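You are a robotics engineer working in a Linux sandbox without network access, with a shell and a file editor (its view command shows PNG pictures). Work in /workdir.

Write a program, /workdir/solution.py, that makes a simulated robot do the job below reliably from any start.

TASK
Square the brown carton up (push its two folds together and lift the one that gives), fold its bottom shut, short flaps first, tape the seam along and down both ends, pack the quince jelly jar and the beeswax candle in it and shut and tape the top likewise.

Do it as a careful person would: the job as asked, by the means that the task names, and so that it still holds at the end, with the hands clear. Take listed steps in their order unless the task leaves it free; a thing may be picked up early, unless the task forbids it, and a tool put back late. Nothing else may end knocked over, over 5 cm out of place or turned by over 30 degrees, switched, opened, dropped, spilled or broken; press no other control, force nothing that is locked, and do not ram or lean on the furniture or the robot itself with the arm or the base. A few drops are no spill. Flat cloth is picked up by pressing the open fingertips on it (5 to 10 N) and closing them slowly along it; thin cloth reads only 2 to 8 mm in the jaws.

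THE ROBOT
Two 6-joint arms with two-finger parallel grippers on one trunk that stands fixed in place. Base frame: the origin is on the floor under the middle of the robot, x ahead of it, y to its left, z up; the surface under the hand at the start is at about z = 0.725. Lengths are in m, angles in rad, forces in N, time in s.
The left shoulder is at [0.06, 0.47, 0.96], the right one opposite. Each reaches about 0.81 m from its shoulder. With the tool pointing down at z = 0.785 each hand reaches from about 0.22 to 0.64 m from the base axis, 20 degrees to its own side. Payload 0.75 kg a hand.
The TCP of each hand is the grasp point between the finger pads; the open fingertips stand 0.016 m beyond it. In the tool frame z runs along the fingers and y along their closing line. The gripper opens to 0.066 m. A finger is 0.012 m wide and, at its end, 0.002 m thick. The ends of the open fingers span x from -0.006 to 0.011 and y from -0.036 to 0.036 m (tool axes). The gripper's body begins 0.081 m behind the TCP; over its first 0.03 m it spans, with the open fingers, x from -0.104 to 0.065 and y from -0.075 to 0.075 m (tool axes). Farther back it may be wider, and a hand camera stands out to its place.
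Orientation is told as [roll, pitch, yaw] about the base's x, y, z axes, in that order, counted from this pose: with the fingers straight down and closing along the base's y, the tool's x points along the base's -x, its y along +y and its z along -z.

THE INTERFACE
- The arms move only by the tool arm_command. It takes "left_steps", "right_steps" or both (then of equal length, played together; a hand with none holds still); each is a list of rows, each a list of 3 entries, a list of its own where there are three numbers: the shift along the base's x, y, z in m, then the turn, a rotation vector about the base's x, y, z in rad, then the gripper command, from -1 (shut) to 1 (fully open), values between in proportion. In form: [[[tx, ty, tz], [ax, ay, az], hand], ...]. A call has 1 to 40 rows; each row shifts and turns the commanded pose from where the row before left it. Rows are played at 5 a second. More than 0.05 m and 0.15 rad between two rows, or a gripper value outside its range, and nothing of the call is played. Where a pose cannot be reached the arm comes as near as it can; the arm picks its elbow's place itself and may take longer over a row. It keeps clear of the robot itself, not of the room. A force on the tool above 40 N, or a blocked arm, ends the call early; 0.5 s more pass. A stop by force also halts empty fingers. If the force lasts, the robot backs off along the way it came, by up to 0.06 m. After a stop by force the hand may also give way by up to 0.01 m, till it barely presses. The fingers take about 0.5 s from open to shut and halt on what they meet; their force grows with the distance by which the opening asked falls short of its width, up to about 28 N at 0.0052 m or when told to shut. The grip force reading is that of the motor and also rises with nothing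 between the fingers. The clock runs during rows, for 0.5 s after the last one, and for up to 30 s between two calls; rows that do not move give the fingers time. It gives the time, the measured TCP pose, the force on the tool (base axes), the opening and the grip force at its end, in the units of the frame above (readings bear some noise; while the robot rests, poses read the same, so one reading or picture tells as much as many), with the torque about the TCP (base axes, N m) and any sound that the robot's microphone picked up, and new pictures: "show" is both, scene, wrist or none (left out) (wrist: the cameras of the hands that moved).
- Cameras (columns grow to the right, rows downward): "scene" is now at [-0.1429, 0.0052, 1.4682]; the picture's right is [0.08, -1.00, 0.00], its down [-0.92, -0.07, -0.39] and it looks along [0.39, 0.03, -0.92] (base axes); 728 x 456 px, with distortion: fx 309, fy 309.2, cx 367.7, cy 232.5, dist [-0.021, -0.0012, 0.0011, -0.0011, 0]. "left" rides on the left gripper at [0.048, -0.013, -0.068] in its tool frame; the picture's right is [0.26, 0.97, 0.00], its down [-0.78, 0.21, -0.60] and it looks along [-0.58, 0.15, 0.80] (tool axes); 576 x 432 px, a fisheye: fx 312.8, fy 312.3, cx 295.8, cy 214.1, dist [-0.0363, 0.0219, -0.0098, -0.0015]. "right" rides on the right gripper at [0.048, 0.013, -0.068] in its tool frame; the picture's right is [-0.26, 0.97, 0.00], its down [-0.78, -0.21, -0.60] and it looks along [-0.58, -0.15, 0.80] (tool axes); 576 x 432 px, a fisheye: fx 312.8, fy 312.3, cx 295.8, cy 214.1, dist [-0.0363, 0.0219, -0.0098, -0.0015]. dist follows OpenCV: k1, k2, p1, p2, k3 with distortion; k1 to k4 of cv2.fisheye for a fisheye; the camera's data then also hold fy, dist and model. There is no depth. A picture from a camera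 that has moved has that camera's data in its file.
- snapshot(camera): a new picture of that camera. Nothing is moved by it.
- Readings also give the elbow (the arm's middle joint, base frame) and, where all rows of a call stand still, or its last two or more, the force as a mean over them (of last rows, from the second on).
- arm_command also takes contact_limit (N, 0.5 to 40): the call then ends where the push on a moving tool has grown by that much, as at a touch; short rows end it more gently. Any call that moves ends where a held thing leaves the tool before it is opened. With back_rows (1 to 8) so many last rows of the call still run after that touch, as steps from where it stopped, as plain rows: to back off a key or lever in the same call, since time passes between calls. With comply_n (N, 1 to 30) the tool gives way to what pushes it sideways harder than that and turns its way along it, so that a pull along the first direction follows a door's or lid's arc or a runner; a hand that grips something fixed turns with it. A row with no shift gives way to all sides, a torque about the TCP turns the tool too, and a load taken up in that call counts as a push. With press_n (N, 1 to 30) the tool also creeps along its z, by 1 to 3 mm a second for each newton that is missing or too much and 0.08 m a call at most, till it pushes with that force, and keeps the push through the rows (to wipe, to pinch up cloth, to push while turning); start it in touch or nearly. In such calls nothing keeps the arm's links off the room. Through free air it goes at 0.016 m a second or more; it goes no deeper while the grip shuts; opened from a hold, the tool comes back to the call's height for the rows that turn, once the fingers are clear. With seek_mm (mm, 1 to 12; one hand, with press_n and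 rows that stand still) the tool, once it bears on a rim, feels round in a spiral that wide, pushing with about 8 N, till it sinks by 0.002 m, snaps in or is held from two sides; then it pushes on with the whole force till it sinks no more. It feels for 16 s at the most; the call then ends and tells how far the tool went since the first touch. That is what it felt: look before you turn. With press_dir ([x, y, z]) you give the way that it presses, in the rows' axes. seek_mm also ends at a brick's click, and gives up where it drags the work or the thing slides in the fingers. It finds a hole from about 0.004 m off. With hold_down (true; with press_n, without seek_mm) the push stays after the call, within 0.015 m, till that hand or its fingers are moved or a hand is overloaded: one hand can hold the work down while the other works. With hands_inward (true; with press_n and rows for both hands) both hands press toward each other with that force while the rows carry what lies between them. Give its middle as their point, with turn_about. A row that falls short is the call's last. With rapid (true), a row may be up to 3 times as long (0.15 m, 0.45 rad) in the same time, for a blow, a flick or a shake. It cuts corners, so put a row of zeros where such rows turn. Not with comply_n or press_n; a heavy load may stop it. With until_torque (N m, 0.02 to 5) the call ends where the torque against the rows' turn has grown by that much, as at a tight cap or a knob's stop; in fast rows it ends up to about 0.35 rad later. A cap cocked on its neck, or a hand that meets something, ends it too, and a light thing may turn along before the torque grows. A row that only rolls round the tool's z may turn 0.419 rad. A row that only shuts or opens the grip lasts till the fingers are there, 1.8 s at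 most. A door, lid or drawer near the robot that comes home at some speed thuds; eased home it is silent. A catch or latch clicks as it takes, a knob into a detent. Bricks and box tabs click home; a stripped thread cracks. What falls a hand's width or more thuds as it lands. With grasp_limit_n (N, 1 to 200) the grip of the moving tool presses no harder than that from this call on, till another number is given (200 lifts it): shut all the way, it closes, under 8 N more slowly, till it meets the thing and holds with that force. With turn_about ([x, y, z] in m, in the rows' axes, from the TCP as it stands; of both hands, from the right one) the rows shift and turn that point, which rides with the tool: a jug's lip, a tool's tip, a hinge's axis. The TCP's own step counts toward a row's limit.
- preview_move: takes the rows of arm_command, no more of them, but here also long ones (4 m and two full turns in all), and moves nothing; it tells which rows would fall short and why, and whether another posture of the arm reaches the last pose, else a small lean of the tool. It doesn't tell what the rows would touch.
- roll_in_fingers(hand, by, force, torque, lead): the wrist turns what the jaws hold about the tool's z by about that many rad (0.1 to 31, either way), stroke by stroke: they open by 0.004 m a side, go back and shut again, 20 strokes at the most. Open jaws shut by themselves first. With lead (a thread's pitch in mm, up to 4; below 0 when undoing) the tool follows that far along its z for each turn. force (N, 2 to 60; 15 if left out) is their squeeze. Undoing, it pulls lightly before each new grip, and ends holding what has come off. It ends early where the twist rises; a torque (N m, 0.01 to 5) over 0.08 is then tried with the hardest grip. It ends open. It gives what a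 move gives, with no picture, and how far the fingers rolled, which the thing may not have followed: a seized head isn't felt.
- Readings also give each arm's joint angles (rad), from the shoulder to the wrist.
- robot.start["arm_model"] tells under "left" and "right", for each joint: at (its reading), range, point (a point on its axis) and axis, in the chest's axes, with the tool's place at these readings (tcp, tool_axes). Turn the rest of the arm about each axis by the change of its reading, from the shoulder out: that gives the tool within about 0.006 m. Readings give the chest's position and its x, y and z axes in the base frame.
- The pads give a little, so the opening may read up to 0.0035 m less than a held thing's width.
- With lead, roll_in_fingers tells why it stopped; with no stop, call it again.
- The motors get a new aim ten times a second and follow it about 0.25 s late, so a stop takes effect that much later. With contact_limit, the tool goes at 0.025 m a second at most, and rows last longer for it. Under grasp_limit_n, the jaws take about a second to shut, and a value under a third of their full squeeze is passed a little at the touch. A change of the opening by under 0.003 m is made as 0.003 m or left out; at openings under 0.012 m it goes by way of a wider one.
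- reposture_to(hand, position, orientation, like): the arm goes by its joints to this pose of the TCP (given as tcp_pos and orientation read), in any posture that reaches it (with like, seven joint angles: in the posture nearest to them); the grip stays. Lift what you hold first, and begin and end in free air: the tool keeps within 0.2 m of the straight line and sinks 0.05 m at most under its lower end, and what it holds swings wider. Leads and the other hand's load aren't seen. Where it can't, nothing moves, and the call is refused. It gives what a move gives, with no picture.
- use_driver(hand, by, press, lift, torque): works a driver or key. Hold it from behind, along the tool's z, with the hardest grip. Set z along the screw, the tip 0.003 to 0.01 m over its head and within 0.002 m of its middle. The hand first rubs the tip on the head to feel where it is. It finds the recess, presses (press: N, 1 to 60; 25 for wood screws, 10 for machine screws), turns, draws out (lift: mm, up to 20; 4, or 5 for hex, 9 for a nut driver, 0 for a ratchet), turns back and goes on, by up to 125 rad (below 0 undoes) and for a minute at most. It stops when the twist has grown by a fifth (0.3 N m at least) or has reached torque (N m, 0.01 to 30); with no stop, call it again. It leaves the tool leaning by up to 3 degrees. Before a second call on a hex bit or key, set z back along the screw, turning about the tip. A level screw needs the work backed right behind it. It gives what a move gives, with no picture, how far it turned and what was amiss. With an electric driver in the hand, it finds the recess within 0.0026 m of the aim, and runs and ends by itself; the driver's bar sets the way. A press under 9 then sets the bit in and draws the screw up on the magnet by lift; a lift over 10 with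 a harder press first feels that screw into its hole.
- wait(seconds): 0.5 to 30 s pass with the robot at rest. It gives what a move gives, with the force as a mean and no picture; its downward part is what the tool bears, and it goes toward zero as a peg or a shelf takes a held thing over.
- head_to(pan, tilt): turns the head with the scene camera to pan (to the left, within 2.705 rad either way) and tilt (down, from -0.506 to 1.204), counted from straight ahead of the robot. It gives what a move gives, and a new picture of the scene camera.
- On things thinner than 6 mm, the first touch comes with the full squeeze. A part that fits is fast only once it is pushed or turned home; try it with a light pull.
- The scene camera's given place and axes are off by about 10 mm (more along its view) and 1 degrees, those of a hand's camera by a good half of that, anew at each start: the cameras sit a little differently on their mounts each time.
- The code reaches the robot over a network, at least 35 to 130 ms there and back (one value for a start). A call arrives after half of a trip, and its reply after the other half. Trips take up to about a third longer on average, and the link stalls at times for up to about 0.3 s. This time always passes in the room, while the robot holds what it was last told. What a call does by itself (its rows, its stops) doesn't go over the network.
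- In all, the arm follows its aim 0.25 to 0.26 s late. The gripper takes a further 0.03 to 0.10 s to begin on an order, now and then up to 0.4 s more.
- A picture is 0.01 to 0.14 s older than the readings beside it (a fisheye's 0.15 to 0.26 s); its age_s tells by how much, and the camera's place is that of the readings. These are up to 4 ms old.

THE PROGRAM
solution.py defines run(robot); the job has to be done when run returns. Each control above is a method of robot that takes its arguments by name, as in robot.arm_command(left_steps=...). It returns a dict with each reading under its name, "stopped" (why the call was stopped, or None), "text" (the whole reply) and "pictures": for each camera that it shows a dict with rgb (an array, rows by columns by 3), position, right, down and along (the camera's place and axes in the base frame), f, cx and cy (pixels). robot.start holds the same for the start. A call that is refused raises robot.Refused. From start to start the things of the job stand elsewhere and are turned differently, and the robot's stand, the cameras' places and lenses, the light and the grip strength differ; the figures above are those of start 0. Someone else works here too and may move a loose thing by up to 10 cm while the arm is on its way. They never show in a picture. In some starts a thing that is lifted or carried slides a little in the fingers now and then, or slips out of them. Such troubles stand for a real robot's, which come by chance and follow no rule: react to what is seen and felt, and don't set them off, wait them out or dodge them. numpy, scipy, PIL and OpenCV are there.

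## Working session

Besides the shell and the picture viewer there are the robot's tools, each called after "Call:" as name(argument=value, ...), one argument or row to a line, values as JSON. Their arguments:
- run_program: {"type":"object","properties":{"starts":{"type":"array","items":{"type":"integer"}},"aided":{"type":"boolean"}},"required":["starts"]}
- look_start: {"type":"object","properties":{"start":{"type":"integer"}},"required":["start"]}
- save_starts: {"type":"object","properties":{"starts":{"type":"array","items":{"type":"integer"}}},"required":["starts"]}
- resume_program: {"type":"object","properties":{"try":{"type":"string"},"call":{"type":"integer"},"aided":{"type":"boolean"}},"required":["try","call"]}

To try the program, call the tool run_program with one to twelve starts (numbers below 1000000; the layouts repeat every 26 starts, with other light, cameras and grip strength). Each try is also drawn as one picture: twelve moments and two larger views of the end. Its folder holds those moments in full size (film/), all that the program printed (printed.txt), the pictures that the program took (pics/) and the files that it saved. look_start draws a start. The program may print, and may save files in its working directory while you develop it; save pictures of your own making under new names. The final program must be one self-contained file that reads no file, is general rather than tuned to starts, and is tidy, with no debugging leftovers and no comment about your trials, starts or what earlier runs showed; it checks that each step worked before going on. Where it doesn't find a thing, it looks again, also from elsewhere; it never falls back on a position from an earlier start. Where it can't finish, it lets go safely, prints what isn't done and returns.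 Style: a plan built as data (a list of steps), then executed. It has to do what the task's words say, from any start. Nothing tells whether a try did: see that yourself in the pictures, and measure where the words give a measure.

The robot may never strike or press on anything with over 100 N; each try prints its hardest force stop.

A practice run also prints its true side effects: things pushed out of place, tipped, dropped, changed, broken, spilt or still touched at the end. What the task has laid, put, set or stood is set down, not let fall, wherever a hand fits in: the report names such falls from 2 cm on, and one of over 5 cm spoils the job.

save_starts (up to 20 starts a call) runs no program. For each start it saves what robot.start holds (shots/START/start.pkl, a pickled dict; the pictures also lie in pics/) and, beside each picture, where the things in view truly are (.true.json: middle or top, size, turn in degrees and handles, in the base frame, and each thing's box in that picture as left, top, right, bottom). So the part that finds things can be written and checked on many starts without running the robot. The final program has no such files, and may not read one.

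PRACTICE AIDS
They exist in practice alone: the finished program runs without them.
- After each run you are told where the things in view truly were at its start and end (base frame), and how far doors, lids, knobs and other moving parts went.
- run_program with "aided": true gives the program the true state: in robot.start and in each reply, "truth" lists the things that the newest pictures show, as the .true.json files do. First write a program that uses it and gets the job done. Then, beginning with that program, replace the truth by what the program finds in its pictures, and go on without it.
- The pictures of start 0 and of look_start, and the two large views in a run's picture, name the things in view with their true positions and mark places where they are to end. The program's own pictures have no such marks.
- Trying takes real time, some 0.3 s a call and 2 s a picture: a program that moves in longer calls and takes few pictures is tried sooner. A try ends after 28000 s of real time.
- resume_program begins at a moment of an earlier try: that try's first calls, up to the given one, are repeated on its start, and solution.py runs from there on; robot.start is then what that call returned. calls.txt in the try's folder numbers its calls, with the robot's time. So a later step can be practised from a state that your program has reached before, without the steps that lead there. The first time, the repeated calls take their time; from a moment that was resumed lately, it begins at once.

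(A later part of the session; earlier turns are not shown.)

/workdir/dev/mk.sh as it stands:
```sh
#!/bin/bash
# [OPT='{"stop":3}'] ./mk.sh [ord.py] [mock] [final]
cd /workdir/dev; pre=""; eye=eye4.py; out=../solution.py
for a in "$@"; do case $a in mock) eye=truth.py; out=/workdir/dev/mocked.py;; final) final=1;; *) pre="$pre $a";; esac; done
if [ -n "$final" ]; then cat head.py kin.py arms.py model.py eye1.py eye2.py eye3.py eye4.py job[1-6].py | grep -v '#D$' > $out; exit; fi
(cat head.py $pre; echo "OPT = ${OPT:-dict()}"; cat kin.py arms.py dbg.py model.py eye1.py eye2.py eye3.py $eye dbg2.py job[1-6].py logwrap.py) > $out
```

```bash
cd /workdir/dev; ./mk.sh final; python3 -m py_compile ../solution.py && wc ../solution.py; cat head.py kin.py arms.py model.py
```

```text
 1805 11866 92844 ../solution.py
"""Squares a flat carton up, folds and tapes its bottom, packs a jar and a candle in it, and shuts and tapes its top.

The things are found by fitting models of their edges and colours to the pictures. The work itself is the list PLAN.
"""
from collections import Counter, namedtuple
from contextlib import suppress

import cv2
import numpy as np
from scipy.optimize import least_squares
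from scipy.spatial import cKDTree
from scipy.spatial.transform import Rotation as Rot

X, Y, Z = np.eye(3)
DOWNWARD = np.diag([-1., 1., -1.])
rad = np.radians


def rot(v):
    return Rot.from_rotvec(v).as_matrix()


def rvec(R):
    return Rot.from_matrix(R).as_rotvec()


def Ry(angle):
    c, s = np.cos(angle), np.sin(angle)
    return np.array([[c, 0, s], [0, 1, 0], [-s, 0, c]])


def Rz(angle):
    c, s = np.cos(angle), np.sin(angle)
    return np.array([[c, -s, 0], [s, c, 0], [0, 0, 1]])


def unit(v):
    return np.asarray(v, float) / np.linalg.norm(v)


def clipped(v, limit):
    return v * min(1., limit / max(np.linalg.norm(v), 1e-9))


def frame(z, y):
    z = unit(z)
    y = unit(y - z * (y @ z))
    return np.column_stack([np.cross(y, z), y, z])


HANDS, SIDE = ('left', 'right'), {'left': -1, 'right': 1}
SHOULDER = {h: np.array([.06, -SIDE[h] * .47, .96]) for h in HANDS}
UPPER_ARM, FOREARM, HAND = np.array([.06, 0, .3]), .3, .2
RANGE = np.array([[-3.054, 3.054], [-1.815, 1.2217], [.035, 3.1067], [-3.054, 3.054], [-1.8326, 2.199], [-3.054, 3.054]])
STIFFNESS = np.array([70., 250, 250, 80, 120, 15])
DRAG, FRICTION = np.array([[.001, .012, .008, .003, .004, .005], [.5, .7, .9, .15, .7, .04]])
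ASKEW = np.array([-.33, -.04, 0, 1, 0, 0])  # how the joints are off their readings, for each radian that the forearm is
MOST_LAG = .105  # of the first joint behind its aim; with more, the arm counts as blocked


def links(hand, q):
    """The tool's place and axes, and the Jacobian."""
    side, shoulder = SIDE[hand], SHOULDER[hand]
    A = Rz(side * q[0])
    B = A @ Ry(q[1])
    C = B @ Ry(q[2])
    D = C @ Rz(side * q[3])
    R = D @ Ry(q[4]) @ Rz(side * q[5])
    elbow = shoulder + B @ UPPER_ARM
    wrist = elbow + FOREARM * C[:, 2]
    p = wrist + HAND * R[:, 2]
    axes = np.array([side * Z, A[:, 1], A[:, 1], side * C[:, 2], D[:, 1], side * R[:, 2]])
    return p, R, np.c_[np.cross(axes, p - np.array([shoulder, shoulder, elbow, elbow, wrist, wrist])), axes].T


def strayed(hand, q, askew):
    """The tool's shift and turn, when the joints are that much askew."""
    (p, R, _), (true_p, true_R, _) = links(hand, q), links(hand, q + askew * ASKEW)
    return np.r_[true_p - p, rvec(true_R @ R.T)]


def postures(hand, p, R):
    """The joint angles that reach a pose with the elbow up, for either bend of the wrist."""
    side, wrist, upper = SIDE[hand], p - HAND * R[:, 2] - SHOULDER[hand], np.linalg.norm(UPPER_ARM)
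    cosine = (wrist @ wrist - upper ** 2 - FOREARM ** 2) / (2 * upper * FOREARM)
    if abs(cosine) > 1:
        return []
    bearing, bend, crook = np.arctan2(wrist[1], wrist[0]), np.arccos(cosine), np.arctan2(UPPER_ARM[0], UPPER_ARM[2])
    lean = np.arctan2(np.hypot(*wrist[:2]), wrist[2]) - np.arctan2(FOREARM * np.sin(bend), upper + FOREARM * cosine)
    M = (Rz(bearing) @ Ry(lean + bend)).T @ R
    return [np.array([side * bearing, lean - crook, bend + crook, side * np.arctan2(s * M[1, 2], s * M[0, 2]),
                      s * np.arccos(np.clip(M[2, 2], -1, 1)), side * np.arctan2(s * M[2, 1], -s * M[2, 0])]) for s in (1, -1)]


class Trouble(Exception):
    """A step did not work."""


def demand(condition, otherwise):
    if not condition:
        raise Trouble(otherwise)


class Way:
    """A pose of a hand, with the wrench that it is to exert there and its grip command."""

    def __init__(self, p, R, force=(0, 0, 0), grip=None, torque=(0, 0, 0)):
        self.p, self.R, self.grip = np.array(p, float), R, grip
        self.wrench = np.r_[force, torque].astype(float)

    def moved(self, shift=0., force=(0, 0, 0), grip=None):
        return Way(self.p + shift, self.R, force, grip)

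    def plus(self, twist):
        return Way(self.p + twist[:3], rot(twist[3:]) @ self.R)

    def toward(self, other, k):
        mix = self.wrench + k * (other.wrench - self.wrench)
        R = rot(k * rvec(other.R @ self.R.T)) @ self.R
        return Way(self.p + k * (other.p - self.p), R, mix[:3], other.grip, mix[3:])

    @property
    def tip(self):
        return self.p + .016 * self.R[:, 2]


def tip_at(point, R, force=(0, 0, 0), grip=None):
    return Way(point - .016 * R[:, 2], R, force, grip)


def eased(hand, way, reach=.58):
    """The same place, with the tool leaning toward its shoulder as far as the reach demands."""
    R = way.R
    for _ in range(90):
        wrist = way.tip - .216 * R[:, 2] - SHOULDER[hand]
        if np.linalg.norm(wrist) <= reach:
            break
        R = rot(.015 * unit(np.cross(R[:, 2], wrist))) @ R
    return Way(way.tip - .016 * R[:, 2], R, way.wrench[:3], way.grip, way.wrench[3:])


def allowed_postures(hand, way):
    allowed = [q for q in postures(hand, way.p, way.R) if np.all((RANGE[:, 0] < q) & (q < RANGE[:, 1]))]
    demand(allowed, f'the {hand} hand cannot reach {np.round(way.p, 3)}')
    return allowed


def next_posture(hand, way, before):
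    q = min(allowed_postures(hand, way), key=lambda q: np.abs(q - before).sum())
    demand(np.abs(q - before).max() < .8, f'the {hand} wrist would have to flip')
    return q


class Arms:
    """Moves the hands along poses, leading the soft joints by their friction and their load."""

    def __init__(self, robot):
        self.robot, self.last, self.sounds = robot, robot.start, []
        self.order, self.goal, self.q, self.lead, self.trim = {}, {}, {}, {}, {}
        self.grip, self.load, self.askew = dict.fromkeys(HANDS, 1.), dict.fromkeys(HANDS), dict.fromkeys(HANDS, 0.)
        for h in HANDS:
            self.resync(h)

    def note(self, reply):
        if 'left_tcp_pos' in reply:
            self.last = reply
        self.sounds += str(reply.get('heard') or '').replace(',', ' ').split()
        return reply

    def joints(self, h):
        return np.delete(self.last[h + '_joint angles'], 2)

    def read(self, h):
        return Way(self.last[h + '_tcp_pos'], Rot.from_euler('xyz', self.last[h + '_orientation']).as_matrix() @ DOWNWARD)

    def at(self, h):
        return self.read(h).plus(strayed(h, self.joints(h), self.askew[h]))

    def opening(self, h):
        return self.last[h + '_opening']

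    def holds(self, h):
        return self.grip[h] < 0 and self.opening(h) > .0015

    def push(self, h, point, way):
        """The force that a point of the hand's load exerts along a way, told by the joints with the least friction."""
        at, (weight, centre) = self.at(h), self.load[h]
        joints = links(h, self.joints(h))[2].T / FRICTION[:, None]
        lever = joints @ np.r_[way, np.cross(point - at.p, way)]
        felt = np.r_[self.last[h + '_ft_force'], self.last[h + '_ft_torque']] + weight * np.r_[Z, np.cross(at.R @ centre, Z)]
        return -lever @ joints @ felt / (lever @ lever)

    def resync(self, h):
        """Starts afresh from where the hand stands."""
        self.order[h], self.goal[h] = self.read(h), self.at(h)
        self.q[h], self.lead[h], self.trim[h] = self.joints(h) + self.askew[h] * ASKEW, np.zeros(6), np.zeros(6)

    def absorb_trim(self, h):
        """Keeps a share of the last trim for good: it tells of an offset of the commanded pose."""
        self.order[h], self.trim[h] = self.order[h].plus(-.6 * self.trim[h]), np.zeros(6)

    def row(self, h, way):
        q = next_posture(h, way, self.q[h])
        self.lead[h] = np.clip(self.lead[h] + 8 * (q - self.q[h]), -DRAG, DRAG)
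        wrench = way.wrench.copy()
        if self.load[h] is not None:
            weight, centre = self.load[h]
            wrench += weight * np.r_[Z, np.cross(way.R @ centre, Z)]
        J = links(h, q)[2]
        give = J.T @ wrench / STIFFNESS
        give *= min(1., MOST_LAG / max(abs(give[0]), 1e-9))
        aim = way.plus(strayed(h, q, -self.askew[h])).plus(self.trim[h] + links(h, q - self.askew[h] * ASKEW)[2] @ (self.lead[h] + give))
        shift, turn = clipped(aim.p - self.order[h].p, .0495), clipped(rvec(aim.R @ self.order[h].R.T), .149)
        self.order[h] = self.order[h].plus(np.r_[shift, turn])
        self.goal[h], self.q[h] = way, q
        if way.grip is not None:
            self.grip[h] = float(way.grip)
        return [shift.tolist(), turn.tolist(), self.grip[h]]

    def move(self, ways, step=.03, turn=.11, keep_trim=False, **options):
        """ways: for each hand a Way or a list of them. Tells whether a contact_limit ended it."""
        ways = {h: [self.goal[h]] + (w if isinstance(w, list) else [w]) for h, w in ways.items()}
        fine = {h: [] for h in ways}
        for legs in zip(*[zip(w, w[1:]) for w in ways.values()]):
            n = max(max(np.linalg.norm(b.p - a.p) / step, np.linalg.norm(rvec(b.R @ a.R.T)) / turn,
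                        np.linalg.norm(b.wrench[:3] - a.wrench[:3]) / (400 * step)) for a, b in legs)
            n = max(1, int(np.ceil(n - 1e-6)))
            for h, (a, b) in zip(ways, legs):
                fine[h] += [eased(h, a.toward(b, k / n), .59) for k in range(1, n + 1)]
        for h in ways:
            q = self.q[h]
            for way in fine[h]:
                q = next_posture(h, way, q)
            if not keep_trim:
                self.absorb_trim(h)
        count = len(fine[h])
        for i in range(0, count, 40):
            rows = {h + '_steps': [self.row(h, way) for way in fine[h][i:i + 40]] for h in ways}
            reply = self.note(self.robot.arm_command(**rows, **options))
            why = reply['stopped'] or ('out of reach' if 'out of reach' in reply['text'] else None)
            if why:
                for h in HANDS if 'the measured one' in why else ways:
                    self.resync(h)
                demand('contact_limit' in options and 'left the tool' not in why, why)
                return True
        return False

    def settle(self, hands, within=.002, tries=3):
        """Trims the command till the hands, in free air, stand at their goals."""
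        for _ in range(tries):
            off = [h for h in hands if np.linalg.norm(self.at(h).p - self.goal[h].p) > within]
            if not off:
                return
            for h in off:
                at, goal, J = self.at(h), self.goal[h], links(h, self.q[h])[2]
                miss = np.r_[clipped(goal.p - at.p, .015), clipped(rvec(goal.R @ at.R.T), .06)]
                turn = np.linalg.solve(J.T @ J + 1e-4 * np.eye(6), J.T @ miss)
                back = (turn * self.lead[h] < 0) & (np.abs(turn) > .002)
                self.lead[h] = np.where(back, .3 * self.lead[h], self.lead[h])
                self.trim[h] = self.trim[h] + .9 * miss
            self.move({h: self.goal[h] for h in off}, keep_trim=True)

    def place(self, ways, within=.002, **options):
        self.move(ways, **options)
        self.settle(ways, within)

    def travel(self, ways, **options):
        """Goes by the joints, so that the wrists turn the way that they can."""
        ways = {h: eased(h, way, .59) for h, way in ways.items()}
        ends = {h: allowed_postures(h, way)[0] for h, way in ways.items()}
        n = 1 + int(max(np.abs(q - self.q[h]).max() for h, q in ends.items()) / .25)
        legs = {h: [Way(*links(h, self.q[h] + (q - self.q[h]) * k / n)[:2], grip=ways[h].grip) for k in range(1, n)] + [ways[h]]
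                for h, q in ends.items()}
        self.move(legs, **options)

    def shift(self, h, shift, **options):
        return self.move({h: self.goal[h].moved(shift)}, **options)

    def touch(self, hands, level):
        """Lowers the hands till they meet something, which is expected with the fingertips at that level.
        A stop far above it may be the joints' friction, and is tried again harder. Tells the level met."""
        for limit in (4, 7, 10):
            drop = self.goal[hands[0]].tip[2] - level + .022
            demand(self.move({h: self.goal[h].moved(-drop * Z) for h in hands}, step=.004, contact_limit=limit), 'nothing was felt beneath the hand')
            met = self.at(hands[0]).tip[2]
            if met < level + .011:
                break
        demand(met < level + .03, 'something is in the way of the hand')
        return met

    def gauge(self, h, ways, level):
        """Touches one level with the hand leaning two ways, and corrects askew till the touches agree."""
        def feel(way):
            self.move({h: [way.moved(.02 * Z), way]})
            met = self.touch([h], level)
            rise = (self.at(h).plus(strayed(h, self.q[h], .01)).tip[2] - met) / .01
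            print('felt %.1f' % ((met - level) * 1e3))  #D
            self.move({h: way.moved(.02 * Z)})
            return np.array([met, rise])
        for _ in range(4):
            step, slope = feel(ways[0]) - feel(ways[1])
            self.askew[h] = np.clip(self.askew[h] - step / slope, -.16, .16)
            print('askew', h, np.degrees(self.askew[h]).round(1))  #D
            if abs(step) < .003:
                return
        raise Trouble(f'the touches of the {h} hand do not agree')

    def set_grip(self, grips, rows=4, **options):
        self.grip.update(grips)
        steps = {h + '_steps': [[[0, 0, 0], [0, 0, 0], float(g)]] * rows for h, g in grips.items()}
        if self.note(self.robot.arm_command(**steps, **options))['stopped']:
            for h in grips:
                self.resync(h)

    def wait(self, seconds):
        self.note(self.robot.wait(seconds=seconds))


TABLE, TRAY = .725, .73
LONG, WIDE, WALL, FLAP, CARD = .2, .129, .101, .066, .0035
ROLLER, CELL = .012, LONG / 12
OPEN, SHORT_FOLDED, CREASED, SHUT = rad([[0, 0, 0, 0], [106, 106, 0, 0], [103, 103, 53, 53], [103, 103, 90, 90]])
HEIGHT = {'inverted': FLAP + WALL / 2, 'upright': .002 + WALL / 2}
JAR, CANDLE = 'quince jelly jar', 'beeswax candle'
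ITEM_HEIGHT = {JAR: .066, CANDLE: .061}
# The gun's frame: the origin in its roller, x away from its handle, z up when it lies.
GUN_GRIP, GUN_END, GUN_NOSE, GUN_MASS = np.array([[-.2, .034, -.007], [-.263, .034, -.005], [.01, .034, -.029], [-.125, .045, 0]])
# What a thing can lie on, with its axes at no yaw and the height of its Spot.
GUN_LIES = {'plate': (np.eye(3), .029), 'back': (Ry(rad(182)), .028),
            'roll': (Ry(rad(-21)) @ rot(-np.pi / 2 * X), .059), 'roller': (Ry(rad(-7)) @ rot(np.pi / 2 * X), .042)}
ITEM_LIES = {'foot': (np.eye(3), 0.), 'side': (Ry(np.pi / 2), .024)}


def heading(yaw):
    return np.array([np.cos(yaw), np.sin(yaw), 0.])


def wrapped(angle):
    return (angle + np.pi) % (2 * np.pi) - np.pi


class Carton:
    """The carton lying, inverted or upright: its middle c, the way u of its long walls, d of its short walls
    and t of the end that is worked on. flaps: how far that end's left, right, near and far flaps are folded.
    taped: that end is or, if it lies, its far end."""

    def __init__(self, stance, x, y, yaw, angle=np.pi / 2, flaps=OPEN, taped=False):
        self.stance, self.x, self.y, self.yaw, self.angle = stance, x, y, yaw, angle
        self.flaps, self.taped = flaps, taped
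        self.u = heading(yaw)
        if stance == 'lying':
            self.d, self.t = np.cos(angle) * self.u + np.sin(angle) * Z, np.cross(self.u, Z)
            self.c = np.array([x, y, TABLE + CARD / 2 + WIDE / 2 * np.sin(angle)])
        else:
            self.d, self.t = heading(yaw + angle), Z
            self.c = np.array([x, y, TABLE + HEIGHT[stance]])
        self.top, self.row = self.c + WALL / 2 * self.t, np.r_[x, y, yaw, angle, self.flaps[1:]]

    def but(self, **changes):
        names = 'stance', 'x', 'y', 'yaw', 'angle', 'flaps', 'taped'
        return Carton(**{**{name: getattr(self, name) for name in names}, **changes})

    def toward(self, other, k):
        return self.but(**{n: getattr(self, n) + k * (getattr(other, n) - getattr(self, n)) for n in ('x', 'y', 'yaw', 'angle')})

    def off(self, other):
        return np.linalg.norm(self.c - other.c) + .1 * abs(self.yaw - other.yaw)

    def fold(self, hand):
        return self.c + SIDE[hand] * (LONG / 2 * self.u + WIDE / 2 * self.d)

    def on_seam(self, ahead, up=0.):
        """Where the roller's middle is when it rolls on the seam, so far toward the near end."""
        return self.top - ahead * self.u + (CARD / 2 + ROLLER + up) * Z

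    def on_end(self, side, down):
        return self.top + side * (LONG / 2 + CARD + ROLLER) * self.u - down * Z


class Spot:
    """Where a thing is: the foot of the jar or the candle or the middle of the gun, its yaw, and what it lies on."""

    def __init__(self, p, yaw=0., lie='plate'):
        self.p, self.yaw, self.lie, self.axes = p, yaw, lie, Rz(yaw) @ {**GUN_LIES, **ITEM_LIES}[lie][0]

    def off(self, other):
        return max(np.linalg.norm(self.p - other.p), .08 * np.linalg.norm(rvec(self.axes.T @ other.axes)))

    def toward(self, other, k):
        return Spot(self.p + k * (other.p - self.p), self.yaw + k * (other.yaw - self.yaw), self.lie)

    def point(self, of_gun):
        return self.p + self.axes @ (of_gun - GUN_MASS)

    def turned(self, yaw, about):
        return Spot(self.point(about) - Rz(yaw) @ (about - GUN_MASS), yaw)
```

```bash
cd /workdir/dev; cat job1.py job2.py
```

```text
REST = {h: Way([.35, -SIDE[h] * .42, .98], DOWNWARD) for h in HANDS}


def squaring_room(flat, low, tall):
    """The room round the flat carton, and the room for the hands at its folds."""
    rim = [(a, b) for a in np.linspace(-.168, .168, 17) for b in (-.117, .117)]
    rim += [(a, b) for a in (-.168, .168) for b in np.linspace(-.1, .1, 11)]
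    hands = [(a, b) for a in (-.2, -.23, -.26, -.295) for b in (-.03, 0, .03)] + [(a, b) for a in (.2, .235) for b in (-.02, .02)]
    axes = np.array([flat.u, flat.t])[:, :2]
    return low.query(flat.c[:2] + np.array(rim) @ axes)[0].min(), tall.query(flat.c[:2] + np.array(hands) @ axes)[0].min()


def strongest_push(flat):
    """The force with which both soft shoulders can push the folds together."""
    return MOST_LAG * STIFFNESS[0] / max(abs(np.cross(flat.fold(h) - SHOULDER[h], flat.u)[2]) for h in HANDS)


def squaring_place(flat, force, low, tall):
    """Where the flat carton has room to be squared with that force and, if it can be, then taken by its near flaps."""
    low, tall = cKDTree(low), cKDTree(tall)
    ranked = []
    for x, y, yaw in grid(np.arange(.35, .455, .01), np.arange(-.08, .045, .01), rad(np.arange(-110, -69, 5))):
        place = flat.but(x=x, y=y, yaw=yaw)
        rim, hands = squaring_room(place, low, tall)
        cramped = 10 * max(0, .012 - rim) + 10 * max(0, .025 - hands)
        nearest = x - .045 * np.cos(yaw) - .1 * abs(np.cos(yaw))
        cost = cramped + .06 * max(0, force - strongest_push(place)) + .5 * max(0, .44 - nearest) + .05 * flat.off(place)
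        ranked.append((cost, len(ranked), place))
    at_start = squaring_room(flat, low, tall)[0]

    def with_the_way(entry):
        rim = min(squaring_room(flat.toward(entry[2], k), low, tall)[0] for k in (.2, .4, .6, .8))
        return entry[0] + 5 * max(0, min(.01, at_start) - rim)
    return min(sorted(ranked)[:60], key=with_the_way)[2]


TAPING = {'inverted': dict(x=.395, y=-.06, yaw=rad(-36)), 'upright': dict(x=.425, y=-.055, yaw=rad(-36))}


def carried(held, carton, place, lift):
    """The poses of hands that hold the standing carton, once it is at another place."""
    A = Rz(place.yaw - carton.yaw)
    return {h: Way(place.c + A @ (way.p - carton.c) + lift * Z, A @ way.R) for h, way in held.items()}


GUN_WEIGHT, SWIVEL, NEAR_LEAN, SQUEEZE = 4.4, 38, 54, 8
# The roller's push, at first and where the tape does not stick. A harder one on a wall would twist the gun in the hand.
SEAM_FORCES, WALL_FORCES = (7, 9, 11, 13), (4.6, 5.3, 6)


def gun_in_hand(swivel):
    """The gun's roller and axes in the tool's frame, when it has swivelled so many degrees between the pads."""
    axes = (Ry(-rad(swivel)) @ Rz(np.pi) @ DOWNWARD).T
    return -axes @ GUN_GRIP, axes


def gun_raised(gun, angle, turn=0., lift=0.):
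    """The gun's roller and axes, once it is tipped up over its nose from where it lies."""
    axes = Rz(gun.yaw + rad(turn)) @ Ry(rad(angle))
    return gun.point(GUN_NOSE) - axes @ GUN_NOSE + lift * (Z - .7 * X), axes


def gun_rolling(way, lean):
    """The gun's axes as it rolls along a level way, its handle leaning ahead."""
    down, across = -np.cos(rad(lean)) * Z - np.sin(rad(lean)) * way, np.cross(Z, way)
    return np.column_stack([down, np.cross(across, down), across])


def bearing_for(hand, point):
    return np.arctan2(*(point - SHOULDER[hand])[1::-1])


def gun_bearing(gun):
    return bearing_for('right', gun.point(GUN_GRIP))


def beyond_reach(gun):
    """Whether the gun's handle lies far out, and farther than its roller."""
    handle, roller = (np.linalg.norm((gun.point(point) - SHOULDER['right'])[:2]) for point in (GUN_GRIP, 0))
    return handle > max(.59, roller)


def unwound(gun):
    """The gun with its yaw counted from the middle of the wrist's range."""
    return Spot(gun.p, gun_bearing(gun) + wrapped(gun.yaw - gun_bearing(gun)), gun.lie)


def gun_aside(gun, yaw=0.):
    """The gun where it has room to be turned."""
    return Spot(np.array([.51, -.39, gun.p[2]]), yaw, gun.lie)


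def within_wrist(gun, about, spare=12):
    """The gun turned about a point of its own, till the wrist can reach the way that it lies."""
    return gun.turned(min(gun.yaw, gun_bearing(gun) - rad(spare)), about)


def holding(roller, axes, in_hand, force=(0, 0, 0), grip=None):
    R = axes @ in_hand[1].T
    arm = R @ in_hand[0]
    return Way(roller - arm, R, force, grip, np.cross(arm, force))


def leaning(lean, toward, closing):
    """A tool that points down, and by lean toward a level direction."""
    return frame(np.sin(lean) * toward - np.cos(lean) * Z, closing)


def in_turn(stages):
    """From a list of poses for both hands to a list of poses for each."""
    return {h: [stage[h] for stage in stages] for h in stages[0]}


def strips(sounds):
    """How many pieces of tape have been heard to stick before the strip parted, between its partings and since."""
    return [part.count('rip') for part in ' '.join(sounds).split('snap')]


def rolled(hand, point, R):
    """Of the two rolls of a tool, the one that keeps its wrist from the limits."""
    def strain(R):
        way = eased(hand, tip_at(point, R))
        return abs(postures(hand, way.p, way.R)[0][5] - .5)
    return min((R, R @ Rz(np.pi)), key=strain)


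class Job:
    def __init__(self, robot):
        self.arms = Arms(robot)
        self.eyes = Eyes(self.arms)
        self.carton, self.perhaps = Carton('lying', .42, 0., -np.pi / 2, rad(2)), []
        self.gun_home, self.gun_astray, self.in_hand = None, False, None
        self.way_back, self.suspected, self.doubts = [], set(), []

    def verify(self, condition, otherwise):
        """What seems to have failed is done once more; the second time it is only noted."""
        if not condition:
            matter = self.carton.stance, otherwise
            again = matter in self.suspected
            self.suspected.add(matter)
            demand(again, otherwise)
            self.doubts.append(otherwise)

    def rest(self, hands=HANDS):
        arms = self.arms
        hands = [h for h in hands if np.linalg.norm(arms.goal[h].p - REST[h].p) > .01]
        if hands:
            arms.move({h: eased(h, arms.goal[h].moved(max(0, .97 - arms.goal[h].p[2]) * Z)) for h in hands})
            arms.travel({h: REST[h] for h in hands})

    def look(self, **changes):
        """Takes the hands away and finds the carton: as it is expected, or as it has perhaps turned out."""
        self.carton = self.carton.but(**changes)
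        self.arms.world(carton=self.carton)  #D
        self.rest()
        self.carton, self.perhaps = self.eyes.carton([self.carton] + self.perhaps), []
        self.arms.world(carton=self.carton)  #D
        return self.carton

    def approach(self, seen, poses, stayed, find):
        """Brings the hands to poses(seen), and anew if the thing has been moved meanwhile. Tells where it is."""
        confirmed = False
        for _ in range(4):
            self.arms.travel(poses(seen))
            if confirmed or stayed(seen):
                return seen
            before, seen = seen, find()
            confirmed = seen.off(before) < .009
        raise Trouble('a thing does not stay in one place')

    def hover(self, poses):
        return self.approach(self.carton, poses, self.eyes.carton_stayed, self.look)

    def begin(self):
        self.rest()
        self.eyes.calibrate()
        self.look()

    def gauge(self, h):
        """Feels on the flat carton how far a hand is turned from its reading."""
        def over(flat, lean, up):
            spot = flat.c + [np.clip(.39 - flat.x, -.07, .07), .02 - SIDE[h] * .05, up]
            across = unit(np.cross(Z, spot - SHOULDER[h]))
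            return eased(h, tip_at(spot, leaning(rad(lean), across, across), grip=-1))
        flat = self.hover(lambda flat: {h: over(flat, 0, .12)})
        self.arms.gauge(h, [over(flat, lean, .024) for lean in (28, -28)], TABLE + 2 * CARD)
        self.look()

    def drag_flat(self, place):
        arms = self.arms

        def on(flat, h, z, force=(0, 0, 0)):
            return tip_at(np.r_[(flat.c + SIDE[h] * .1 * flat.u)[:2], z], frame(-Z, -flat.u), force, -1)
        flat = self.hover(lambda flat: {h: on(flat, h, TABLE + .1) for h in HANDS})
        arms.place({h: on(flat, h, TABLE + .03) for h in HANDS}, .003)
        level = {h: arms.touch([h], TABLE + 2 * CARD) for h in HANDS}
        pull = {h: 2.5 * unit(on(place, h, 0).p - on(flat, h, 0).p + 1e-6) for h in HANDS}
        arms.move({h: [on(flat, h, level[h], -6 * Z)] + [on(flat.toward(place, k), h, level[h], pull[h] - 6 * Z) for k in np.linspace(.05, 1, 6)]
                   + [on(place, h, level[h], -4 * Z), on(place, h, level[h] + .01), on(place, h, TABLE + .1)] for h in HANDS}, step=.012, turn=.06)
        self.look(x=place.x, y=place.y, yaw=place.yaw)

    def push_folds(self, lifts):
        """Pushes the two folds together and lifts the right one. lifts: the fingertips' heights over the table;
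        it opens best where they meet the folds between the two layers."""
        arms = self.arms

        def poke(flat, h, point, force=(0, 0, 0), roll=0.):
            """The left hand pushes with its shut fingers, the right one with the outer of its open ones."""
            if h == 'left':
                R = leaning(rad(33 + 10 * roll), flat.u, -flat.u) @ Rz(roll * np.pi / 2)
                return tip_at(point + roll * (.006 * Z - .006 * flat.u), R, force, -1)
            R = leaning(rad(18), -flat.u, -flat.u)
            return tip_at(point + .033 * R[:, 1], R, force, 1)

        def beside(flat, h, out, z):
            return np.r_[(flat.fold(h) + SIDE[h] * out * flat.u)[:2], z]

        def tips():
            return {h: arms.at(h).tip - (h == 'right') * .033 * arms.at(h).R[:, 1] for h in HANDS}

        def span():
            return np.linalg.norm(tips()['right'] - tips()['left'])
        if self.carton.angle < rad(12):
            self.carton = self.carton.but(angle=rad(2))
        flat = self.hover(lambda flat: {h: poke(flat, h, beside(flat, h, .012, TABLE + .11)) for h in HANDS})
        u, begun = flat.u, flat.angle
        arms.place({h: poke(flat, h, beside(flat, h, .016, TABLE + .024)) for h in HANDS}, .003, step=.02)
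        over = {h: poke(flat, h, 0 * Z).tip[2] for h in HANDS}
        level = {h: arms.touch([h], TABLE + over[h]) - over[h] + lifts[h] for h in HANDS}
        level['right'] += max(0, WIDE * np.sin(begun) - .016)
        print(level)  #D
        arms.place({h: poke(flat, h, beside(flat, h, .014, level[h])) for h in HANDS}, .001, step=.005)
        arms.show('ready')  #D
        down = {'left': .7 * Z, 'right': 0 * Z}
        arms.move({h: [poke(flat, h, beside(flat, h, out, level[h]), -SIDE[h] * force * u - down[h]) for out, force in ((.012, 0), (0, 1), (0, 6))]
                   for h in HANDS}, step=.004)
        arms.show('pressed')  #D
        start, first_span = tips(), span()
        print('span', first_span)  #D

        def raised(angle, force, roll=0.):
            angle = max(rad(angle), begun)
            lift = WIDE * ((np.cos(angle) - np.cos(begun)) * u + (np.sin(angle) - np.sin(begun)) * Z)
            along = unit(LONG * u + WIDE * (np.cos(angle) * u + np.sin(angle) * Z))
            return {'left': poke(flat, 'left', np.r_[start['left'][:2], level['left']], force * (along @ u) * u - (1 - roll) * down['left'], roll),
                    'right': poke(flat, 'right', np.r_[start['right'][:2], level['right']] + lift, -force * along)}

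        def gives():
            if MOCK: return True  #D
            if begun > rad(20):
                return True
            for angle, share in ((7, 1), (14, .95), (25, .83), (35, .6)):
                if abs(span() - LONG - WIDE) > .022:
                    return False
                arms.move(raised(angle, share * min(21, strongest_push(flat))), step=.008)
                arms.show(str(angle)); print(first_span - span())  #D
            return first_span - span() > .007
        gave = gives()
        if gave:
            arms.move(in_turn([raised(48, 7), raised(60, 6), raised(62, 6, .5), raised(64, 6, 1)]), step=.008)
            arms.show('rolled')  #D
            arms.move(in_turn([raised(a, 6, 1) for a in (76, 88, 100)]), step=.008)
            arms.move(in_turn([raised(a, 5, 1) for a in (108, 115)]), step=.008)
            arms.show('up'); arms.snap()  #D
            arms.wait(6)
            arms.move(in_turn([raised(100, 3, 1), raised(85, 2, 1), raised(70, 0, 1)]), step=.008)
        else:
            arms.move({h: arms.at(h).moved(SIDE[h] * .005 * u) for h in HANDS}, step=.008)
        arms.move({h: [arms.goal[h].moved(SIDE[h] * .015 * u), arms.goal[h].moved(SIDE[h] * .02 * u + .1 * Z)] for h in HANDS}, step=.015)
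        self.look(angle=rad(70) if gave else begun)

    def square(self):
        for force, left, right in ((18.5, .0015, .007), (21.5, .001, .006), (21.5, .0015, .0085), (21.5, .003, .007), (21.5, .001, .005)):
            if self.carton.angle > rad(52):
                return
            for _ in range(3 * int(self.carton.angle < rad(20))):
                place = squaring_place(self.carton, force, *self.eyes.clutter())
                if self.carton.off(place) < .014:
                    break
                self.drag_flat(place)
            self.push_folds({'left': left, 'right': right})
            print('>> try', left, right, np.degrees(self.carton.angle).round())  #D
        demand(self.carton.angle > rad(52), 'the carton would not open')

    def nudge(self, place):
        """Pushes the lying carton by the near edge of its upper flap."""
        arms = self.arms

        def behind(tube, h, gap, up=0.):
            edge = tube.c + WIDE / 2 * tube.d + (WALL / 2 + FLAP + .01 + gap) * tube.t + SIDE[h] * .085 * tube.u
            return tip_at(edge + (up - .015) * Z, frame(-Z, -tube.u), grip=-1)
        tube = self.hover(lambda tube: {h: behind(tube, h, .015, .06) for h in HANDS})
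        arms.place({h: behind(tube, h, .015) for h in HANDS}, .004)
        arms.move({h: [behind(tube.toward(place, k), h, 0) for k in np.linspace(0, 1, 5)] + [behind(place, h, .015), behind(place, h, .015, .06)]
                   for h in HANDS}, step=.01, turn=.06)
        self.look(x=place.x, y=place.y, yaw=place.yaw)

    def stand(self, stance):
        """Takes the lying carton by its near short flaps and stands it on its far end."""
        arms, goal = self.arms, Carton(stance, .33, 0., -np.pi / 2)
        if self.carton.stance == stance:
            return
        for _ in range(3):
            tube = self.carton
            if tube.x - .1 * abs(np.cos(tube.yaw)) > .425:
                break
            self.nudge(tube.but(x=max(.445, tube.x + .02), yaw=-np.pi / 2))

        def pinch(tube, h, lean=50, deep=.032, up=-.024, c=None, turn=0.):
            R, A = leaning(rad(lean), -tube.t, -tube.u), rot(-turn * tube.u)
            tip = SIDE[h] * (LONG + CARD) / 2 * tube.u + (WALL / 2 + FLAP - deep) * tube.t + up * tube.d
            return tip_at((tube.c if c is None else c) + A @ tip, A @ R)
        tube = self.hover(lambda tube: {h: pinch(tube, h, 25, -.025, .015).moved(.09 * Z, grip=1) for h in HANDS})
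        arms.place({h: pinch(tube, h, 25, -.025, .015) for h in HANDS}, .004)
        arms.place({h: [pinch(tube, h, *stage) for stage in ((28, -.012, .003), (32, 0, -.008), (39, .012, -.018), (45, .022, -.023), ())]
                    for h in HANDS}, .003, step=.01, turn=.06)
        arms.set_grip({h: -1 for h in HANDS}, 6, grasp_limit_n=200)
        arms.show('pinch')  #D
        demand(all(.001 < arms.opening(h) < .008 for h in HANDS), 'the flaps were missed')
        square, high = tube.but(angle=np.pi / 2), TABLE + .15

        def lifted(k, z):
            middle = np.r_[(tube.c + k * (goal.c - tube.c))[:2], z]
            return {h: pinch(square.toward(square.but(yaw=goal.yaw), k), h, c=middle, turn=k * np.pi / 2) for h in HANDS}
        self.perhaps = [goal]
        arms.move(in_turn([lifted(0, square.c[2] + .03)] + [lifted(k, min(high, square.c[2] + .04 + .2 * k)) for k in np.linspace(.1, 1, 10)]),
                  step=.012, turn=.06)
        arms.place(lifted(1, min(high, goal.c[2] + .035)), .003, step=.012)
        arms.show('turned')  #D
        arms.touch(HANDS, lifted(1, goal.c[2])['left'].tip[2])
        arms.show('down')  #D
        arms.set_grip({h: .3 for h in HANDS})
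        arms.move({h: eased(h, arms.goal[h].moved(.06 * Z - .02 * arms.goal[h].R[:, 2])) for h in HANDS}, step=.015)
        self.carton, self.perhaps = goal, [tube]
        demand(self.look().stance == stance, 'the carton did not stand')
```

```bash
cd /workdir/dev; cat job5.py job6.py
```

```text
    def clasp(self, spot, pitch, place, tipped):
        """Takes the standing carton by its end walls between the pads of the outer fingers, and sets it down
        at place, tipped away from the robot. spot: how far toward the far wall and the top from its middle.
        The hands make only a share of the tipping, since the carton swings ahead by its own weight."""
        arms, lean, higher = self.arms, rad(22 if tipped else 30), dict.fromkeys(HANDS, 0.)

        def between(box, k, gap, lift=0., force=0., back=0., up=0.):
            now, angle = box.toward(place, k), k * rad(tipped)
            A, ways = Rz(now.yaw + np.pi / 2) @ Ry(angle), {}
            middle = np.array([now.x, now.y, TABLE + HEIGHT[box.stance] * np.cos(angle) + (WIDE + CARD) / 2 * np.sin(angle) + lift])
            for h in HANDS:
                out, R = -SIDE[h] * Y, Ry(rad(pitch) - .37 * angle) @ leaning(lean, SIDE[h] * Y, Y) @ Rz(SIDE[h] * rad(pitch) / 6)
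                point = [spot[0], 0, spot[1] + higher[h]] + (LONG / 2 + gap) * out + .033 * SIDE[h] * R[:, 1] + back * Ry(rad(pitch)) @ Z
                ways[h] = eased(h, tip_at(middle + A @ point + up * (Z - .4 * X), A @ R, -force * A @ out, 1), .59)
            return ways

        def gap_at(k):
            return np.mean([SIDE[h] * (arms.at(h).p - way.p) @ box.toward(place, k).u for h, way in between(box, k, 0).items()])

        def close_in(gap, before=np.inf):
            while before - gap > .002:
                arms.move(between(box, 0, gap - .005, 0, SQUEEZE), step=.005)
                before, gap = gap, gap_at(0)
                if MOCK: return 0  #D
                demand(gap > -.024, 'the end walls were missed')
            arms.show('clamped %.0f' % (gap * 1e3))  #D
            return gap

        def carry(gap, height):
            arms.move(between(box, 0, gap, .6 * height, SQUEEZE), step=.005)
            for shares in np.linspace(.05, 1, 12).reshape(3, 4):
                arms.move(in_turn([between(box, k, gap, height, SQUEEZE) for k in shares]), step=.01, turn=.06)
                if MOCK: continue  #D
                gap += np.clip(gap_at(shares[-1]) - gap, -.006, .006)
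            for lift in np.arange(height - .005, -.004, -.005):
                if sum(arms.last[h + '_ft_force'][2] for h in HANDS) < 10:
                    arms.move(between(box, 1, gap, lift, SQUEEZE), step=.006)
                    print('set', round(lift * 1e3), [arms.last[h + '_ft_force'][2] for h in HANDS])  #D
        box = self.hover(lambda box: between(box, 0, .07, back=.03, up=.05))
        room = .028 + .03 * abs(np.sin(rad(pitch)))
        arms.place(between(box, 0, room, back=.035), .004)
        arms.move(between(box, 0, room), step=.012)
        for h in HANDS:
            held_up = arms.at(h).p[2] - arms.goal[h].p[2]
            if held_up > .002 and arms.last[h + '_ft_force'][2] > 7:
                higher[h] = held_up + .004
        arms.show('lowered'); print(higher)  #D
        arms.place(between(box, 0, room), .003)
        self.carton, self.perhaps = place, [box]
        try:
            carry(close_in(room), .032 if box.stance == 'inverted' else .008)
        finally:
            apart = unit(arms.at('right').p - arms.at('left').p)
            arms.move({h: [arms.at(h).moved(SIDE[h] * out * apart + up * (Z - .4 * X)) for out, up in ((0, 0), (.018, 0), (.03, .05))]
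                       for h in HANDS}, step=.01)
        demand(self.look().stance == place.stance, 'the carton slipped between the hands')

    def reposition(self, pitch, tolerances, **place):
        """Brings the standing carton to a place, unless it is near enough; with each try, less near will do."""
        for tolerance in tolerances:
            if self.carton.off(self.carton.but(**place)) > tolerance:
                self.clasp((0, WALL / 2 - .018), pitch, self.carton.but(**place), 0)

    def align(self):
        self.reposition(0, (.03, .04), **TAPING[self.carton.stance])

    def straighten(self):
        if self.carton.stance == 'inverted':
            place = dict(x=.45, y=0., yaw=-np.pi / 2)
            self.reposition(-15, (.015, .03), **place)
            demand(self.carton.off(self.carton.but(**place)) < .05, 'the carton was not set straight')

    def lay_down(self):
        """Tips the inverted carton, so that it lies with its open end toward the robot."""
        if self.carton.stance == 'inverted':
            self.clasp((.022 - WIDE / 2, -.015), -63, Carton('lying', .455, 0., -np.pi / 2, taped=True), 90)

    def find_item(self, name):
        self.rest()
        return self.eyes.item(name)

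    def grip_item(self, name):
        self.arms.set_grip({'left': -1}, 7, grasp_limit_n=14)
        self.arms.show('grip', 'left')  #D
        demand(.04 < self.arms.opening('left') < .056, f'the {name} was missed')

    def release_item(self, name, way, grip=1):
        self.arms.touch(['left'], way['left'].tip[2])
        self.arms.show('down', 'left')  #D
        demand(self.arms.opening('left') > .04, f'the {name} has left the hand')
        self.arms.set_grip({'left': grip}, 4, grasp_limit_n=200)

    def stand_up(self, name):
        """If the thing has toppled: carries it to a free spot, takes it anew with the hand leaning, and turns it onto its foot."""
        arms, item, waist = self.arms, self.find_item(name), ITEM_HEIGHT[name] - .029
        if item.lie != 'side':
            return

        def astride(item, up=0., lean=0, grip=None):
            R = Rz(item.yaw + np.pi) @ Ry(rad(lean)) @ DOWNWARD
            return {'left': Way(item.p + waist * item.axes[:, 2] + up * Z, R, grip=grip)}
        easiest = bearing_for('left', item.p) - np.pi
        item = Spot(item.p, easiest + np.clip(wrapped(item.yaw - easiest), -2.9, 2.9), 'side')
        spot = Spot(np.array([.44, .5, TABLE + ITEM_LIES['side'][1]]), -np.pi / 2, 'side')
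        arms.travel(astride(item, .13, grip=1))
        arms.place(astride(item, .06))
        arms.place(astride(item, .002), step=.012)
        self.grip_item(name)
        arms.place(in_turn([astride(item.toward(spot, k), .085) for k in np.linspace(0, 1, 6)] + [astride(spot, .02)]), step=.02)
        self.release_item(name, astride(spot), .85)
        arms.place(astride(spot, .002, -42), step=.012)
        self.grip_item(name)
        upright = waist - ITEM_LIES['side'][1]
        arms.place(in_turn([astride(spot, .035, -42), astride(spot, upright + .02, 48)]), step=.012)
        self.release_item(name, astride(spot, upright, 48))
        arms.shift('left', -.08 * arms.goal['left'].R[:, 2], step=.015)

    def pack(self, name, side):
        """Sets a thing on the carton's floor, on its far (1) or near (-1) side. The hand's camera faces the free side."""
        arms = self.arms

        def over(foot, up=0., grip=None):
            across = side * heading(max(self.carton.yaw + np.pi / 2, bearing_for('left', foot) + .4))
            return {'left': Way(foot + (ITEM_HEIGHT[name] - .002 + up) * Z, leaning(rad(8), across, np.cross(Z, across)), grip=grip)}

        def find():
            item = self.find_item(name)
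            demand(item.lie != 'side', f'the {name} has toppled')
            return item

        def beneath(item):
            arms.place(over(item.p, .045), .003)
            return self.eyes.item_under_hand(name, item)
        foot = self.approach(find(), lambda item: over(item.p, .09, 1), beneath, find).p
        arms.place(over(foot, .035))
        arms.place(over(foot), step=.012)
        self.grip_item(name)
        self.way_back = [over(foot, .19), over(foot)]
        arms.move(in_turn([over(foot, .02), over(foot, .19)]), step=.02)
        box = self.carton = self.eyes.carton([self.carton])
        floor = np.r_[(box.c + side * .029 * np.cross(Z, box.u))[:2], TABLE + .005]
        arms.place(over(floor, .19), step=.025)
        arms.show('above', 'left'); arms.snap('left')  #D
        arms.place(over(floor, .03), step=.015)
        self.release_item(name, over(floor))
        self.way_back = []
        arms.move(over(floor, .15), step=.02)
        self.eyes.item_under_hand(name, Spot(floor)); arms.snap()  #D
        self.rest()

    def set_down(self):
        arms = self.arms
        if self.in_hand is not None and arms.holds('right'):
            self.withdraw_gun()
            self.lay_gun()
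        elif self.way_back and arms.holds('left'):
            arms.shift('left', (self.way_back[0]['left'].p - arms.goal['left'].p) * Z, step=.02)
            arms.place(in_turn(self.way_back), .003, step=.02)
            self.way_back = []

    def let_go(self):
        """Sets down what the hands hold, opens them and takes them away."""
        arms = self.arms
        arms.wait(.5)
        for _ in range(2):
            with suppress(Trouble):
                self.set_down()
        self.in_hand, self.way_back, arms.load['right'] = None, [], None
        laden = list(filter(arms.holds, HANDS))
        if laden:
            with suppress(Trouble):
                drop = min(arms.at(h).tip[2] for h in laden) - TABLE
                arms.move({h: eased(h, arms.goal[h].moved(-drop * Z)) for h in laden}, step=.005, contact_limit=6)
            arms.set_grip(dict.fromkeys(laden, 1), grasp_limit_n=200)
        self.rest()

    def recover(self):
        self.let_go()
        if self.carton.stance != 'lying' and not self.carton.taped:
            self.perhaps += [self.carton.but(flaps=flaps) for flaps in (OPEN, SHORT_FOLDED, CREASED, SHUT)]
        self.look()


# back: how many steps before it the work is taken up again, if the step fails.
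Step = namedtuple('Step', 'what action arguments back', defaults=((), 0))
ATTEMPTS = 5


def shutting(end):
    return [Step(f'fold the short {end} flaps', Job.fold_short),
            Step('keep the carton in reach', Job.align),
            Step(f'fold the long {end} flaps', Job.fold_long, back=1),
            Step('have the tape gun ready', Job.restore_gun),
            Step('keep the carton in reach', Job.align),
            Step(f'hold the {end} shut', Job.hold_shut, back=1),
            Step('take the tape gun', Job.take_gun, back=3),
            Step(f'tape the far end of the {end}', Job.tape_far_end, back=4),
            Step(f'tape the seam of the {end}', Job.tape_seam, back=5),
            Step(f'tape the near end of the {end}', Job.tape_near_end, back=6),
            Step('cut the tape', Job.cut_tape),
            Step('put the tape gun back', Job.return_gun),
            Step(f'check the tape of the {end}', Job.check_tape, back=9)]


def packing(name, side):
    return [Step(f'have the {name} stand', Job.stand_up, (name,)),
            Step(f'pack the {name}', Job.pack, (name, side), back=1)]


PLAN = [Step('find the carton', Job.begin),
        *(Step(f'gauge the {h} hand', Job.gauge, (h,)) for h in HANDS),
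        Step('square the carton up', Job.square),
        Step('stand it bottom up', Job.stand, ('inverted',), back=1),
        *shutting('bottom'),
        Step('set the carton straight', Job.straighten),
        Step('lay it on its side', Job.lay_down, back=1),
        Step('stand it on its bottom', Job.stand, ('upright',)),
        *packing(JAR, 1),
        *packing(CANDLE, -1),
        *shutting('top')]


def run(robot):
    job, setbacks, index = Job(robot), Counter(), 0
    index = restore(job, setbacks)  #D
    while index < len(PLAN) and max(setbacks.values(), default=0) < ATTEMPTS:
        step = PLAN[index]
        if mark(job, index, setbacks): return  #D
        try:
            step.action(job, *step.arguments)
            index += 1
        except (Trouble, robot.Refused) as trouble:
            print(f'Setback ({step.what}): {trouble}')
            if setback(job, trouble, setbacks): return  #D
            setbacks[index] += 1
            index -= step.back * (setbacks[index] < ATTEMPTS)
            with suppress(Trouble, robot.Refused):
                job.recover()
    mark(job, index, setbacks)  #D
    for doubt in job.doubts:
        print(f'Not sure: {doubt}')
    print('Not done: ' + '; '.join(step.what for step in PLAN[index:]) if PLAN[index:] else 'Done.')
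```

```bash
cd /workdir/dev; W=150 ./p.sh 110_start49 | grep -n -i -E "setback|stop|force" | head -20; W=150 ./p.sh 110_start44 | grep -n -i -E "setback|stop|force" | head; W=150 ./p.sh 110_start47 | grep -n -i -E "setback|stop|force" | head; cat p.sh; cat tt.py | head -30
```

```text
7: STOP stopped in row 6 (left hand): the force on the tool changed by as much as was asked; the commanded pose now li
9: STOP stopped in row 9 (left hand): the force on the tool changed by as much as was asked; the commanded pose now li
12: STOP stopped in row 8 (left hand): the force on the tool changed by as much as was asked; the commanded pose now li
14: STOP stopped in row 3 (left hand): the force on the tool changed by as much as was asked; the commanded pose now li
15: STOP stopped in row 7 (left hand): the force on the tool changed by as much as was asked; the commanded pose now li
23: STOP stopped in row 8 (right hand): the force on the tool changed by as much as was asked; the commanded pose now l
25: STOP stopped in row 7 (right hand): the force on the tool changed by as much as was asked; the commanded pose now l
28: STOP stopped in row 7 (right hand): the force on the tool changed by as much as was asked; the commanded pose now l
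30: STOP stopped in row 7 (right hand): the force on the tool changed by as much as was asked; the commanded pose now l
38: STOP stopped in row 3 (left hand): the force on the tool changed by as much as was asked; the commanded pose now li
39: STOP stopped in row 8 (left hand): the force on the tool changed by as much as was asked; the commanded pose now li
40: STOP stopped in row 9 (right hand): the force on the tool changed by as much as was asked; the commanded pose now l
45: STOP stopped in row 7 (left hand): the force on the tool changed by as much as was asked; the commanded pose now li
46: STOP stopped in row 8 (right hand): the force on the tool changed by as much as was asked; the commanded pose now l
51: STOP stopped in row 9 (left hand): the force on the tool changed by as much as was asked; the commanded pose now li
52: STOP stopped in row 9 (right hand): the force on the tool changed by as much as was asked; the commanded pose now l
86: STOP stopped in row 12 (left hand): the force on the tool changed by as much as was asked; the commanded pose now l
231: STOP stopped in row 12 (right hand): the force on the tool changed by as much as was asked; the commanded pose now 
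242: STOP stopped in row 5 (left hand): the held thing left the tool; the commanded pose is now the measured one
243:Setback (pack the quince jelly jar): stopped in row 5 (left hand): the held thing left the tool; the commanded pose is now the measured one
7: STOP stopped in row 5 (left hand): the force on the tool changed by as much as was asked; the commanded pose now li
9: STOP stopped in row 10 (left hand): the force on the tool changed by as much as was asked; the commanded pose now l
12: STOP stopped in row 9 (left hand): the force on the tool changed by as much as was asked; the commanded pose now li
14: STOP stopped in row 7 (left hand): the force on the tool changed by as much as was asked; the commanded pose now li
22: STOP stopped in row 6 (right hand): the force on the tool changed by as much as was asked; the commanded pose now l
24: STOP stopped in row 8 (right hand): the force on the tool changed by as much as was asked; the commanded pose now l
32: STOP stopped in row 8 (left hand): the force on the tool changed by as much as was asked; the commanded pose now li
33: STOP stopped in row 9 (right hand): the force on the tool changed by as much as was asked; the commanded pose now l
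38: STOP stopped in row 9 (left hand): the force on the tool changed by as much as was asked; the commanded pose now li
39: STOP stopped in row 10 (right hand): the force on the tool changed by as much as was asked; the commanded pose now 
7: STOP stopped in row 8 (left hand): the force on the tool changed by as much as was asked; the commanded pose now li
9: STOP stopped in row 5 (left hand): the force on the tool changed by as much as was asked; the commanded pose now li
10: STOP stopped in row 1 (left hand): the force on the tool changed by as much as was asked; the commanded pose now li
11: STOP stopped in row 4 (left hand): the force on the tool changed by as much as was asked; the commanded pose now li
14: STOP stopped in row 7 (left hand): the force on the tool changed by as much as was asked; the commanded pose now li
16: STOP stopped in row 7 (left hand): the force on the tool changed by as much as was asked; the commanded pose now li
24: STOP stopped in row 3 (right hand): the force on the tool changed by as much as was asked; the commanded pose now l
25: STOP stopped in row 3 (right hand): the force on the tool changed by as much as was asked; the commanded pose now l
26: STOP stopped in row 4 (right hand): the force on the tool changed by as much as was asked; the commanded pose now l
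28: STOP stopped in row 8 (right hand): the force on the tool changed by as much as was asked; the commanded pose now l
#!/bin/bash
# p.sh RUN [pattern] : printed output, shortened
f=$(ls -d /workdir/runs/$1* | head -1); g=$f/log.txt; [ -f $g ] || g=$f/printed.txt; cat $g | sed 's/  */ /g; s/np.float64//g' | cut -c1-${W:-150} | grep -E "${2:-.}"
"""python3 tt.py RUN t0 t1 : true roller in the true carton's frame"""
import sys, pickle, glob
exec(''.join(open(f).read() for f in ('head.py','kin.py','model.py')))
src = open('dbg2.py').read(); exec(src[:src.index('def _report')])
def felt(r, o, A, c):
    q = np.delete(r['right_joint angles'], 2); p, R, J = links('right', q)
    w = np.r_[r['right_ft_force'], r['right_ft_torque']] + 4.4 * np.r_[Z, np.cross(o + A @ GUN_MASS - p, Z)]
    sig = np.array([.3, 3, 2, .26, .5, .08]); out = []
    for n in (c.u, Z):
        a = J.T @ np.r_[n, np.cross(o - p, n)] / sig; out.append(a @ (J.T @ w / sig) / (a @ a))
    return out + [J.T @ w]
def rows(run, t0=0, t1=1e9):
    L = pickle.load(open(glob.glob('/workdir/runs/' + run + '*')[0] + '/log.pkl', 'rb'))
    for n, kw, r in L:
        if not r.get('truth') or 'right_tcp_pos' not in r: continue
        T = {t['name'].replace('brown carton ', ''): t for t in r['truth']}
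        c = true_carton(T); g = T.get('green tape gun')
        if not c or not g or c.stance == 'lying' or g['tilt'] < 50: continue
        R = Rot.from_euler('xyz', r['right_orientation']).as_matrix() @ DOWNWARD
        d = unit(np.array(g['centre']) - g['handles'][0]); z = unit(np.cross(d, -R[:, 1])); x = rot(-z * np.arcsin(.185)) @ d; y = np.cross(z, x)
        if not (t0 <= r['clock'] <= t1): continue
        o, A = true_gun(g, R); x, y, z = A.T; v = o - c.top
        yield dict(t=r['clock'], n=len(kw.get('right_steps', [])), along=-v @ c.u * 1e3, side=v @ c.d * 1e3, z=v[2] * 1e3, lean=np.degrees(np.arcsin(x @ c.u)), roll=np.degrees(np.arcsin(x @ c.d)),
                   twist=np.degrees(np.arcsin(z @ c.u)), jaw=np.degrees(np.arcsin(z @ R[:, 1])), pry=np.degrees(np.arcsin(x @ R[:, 1])), swivel=np.degrees(np.arcsin(x @ R[:, 2])), F=np.array(r['right_ft_force']) @ np.array([-c.u, c.d, Z]).T,
                   op=r['right_opening'], felt=felt(r, o, A, c), M=np.array(r['right_ft_torque']) @ np.array([x, y, z]).T, arm=(np.array(r['right_tcp_pos']) - o) @ np.array([x, y, z]).T * 1e3, heard=r.get('heard') or '', c=c, FL=r['left_ft_force'][2], gf=r['right_grasp_force'], stop=(r.get('stopped') or '')[:30])
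if __name__ == '__main__':
    for w in rows(sys.argv[1], float(sys.argv[2]), float(sys.argv[3])):
        if float(sys.argv[2]) <= w['t'] <= float(sys.argv[3]) and (w['n'] > 1 or w['heard'] or len(sys.argv) > 4):
            print('%5.1f al%5.0f sd%3.0f z%4.0f lean%3.0f roll%3.0f tw%3.0f jaw%3.0f pry%3.0f sw%3.0f Fu%5.1f Fz%5.1f op%5.1f L%3.0f box %3.0f %3.0f %3.0f' % (w['t'], w['along'], w['side'], w['z'], w['lean'], w['roll'], w['twist'], w['jaw'], w['pry'], w['swivel'], *w['felt'][:2], w['op'] * 1e3, w['FL'], w['c'].x * 1e3, w['c'].y * 1e3, np.degrees(w['c'].yaw)), w['heard'], w['stop'])
```

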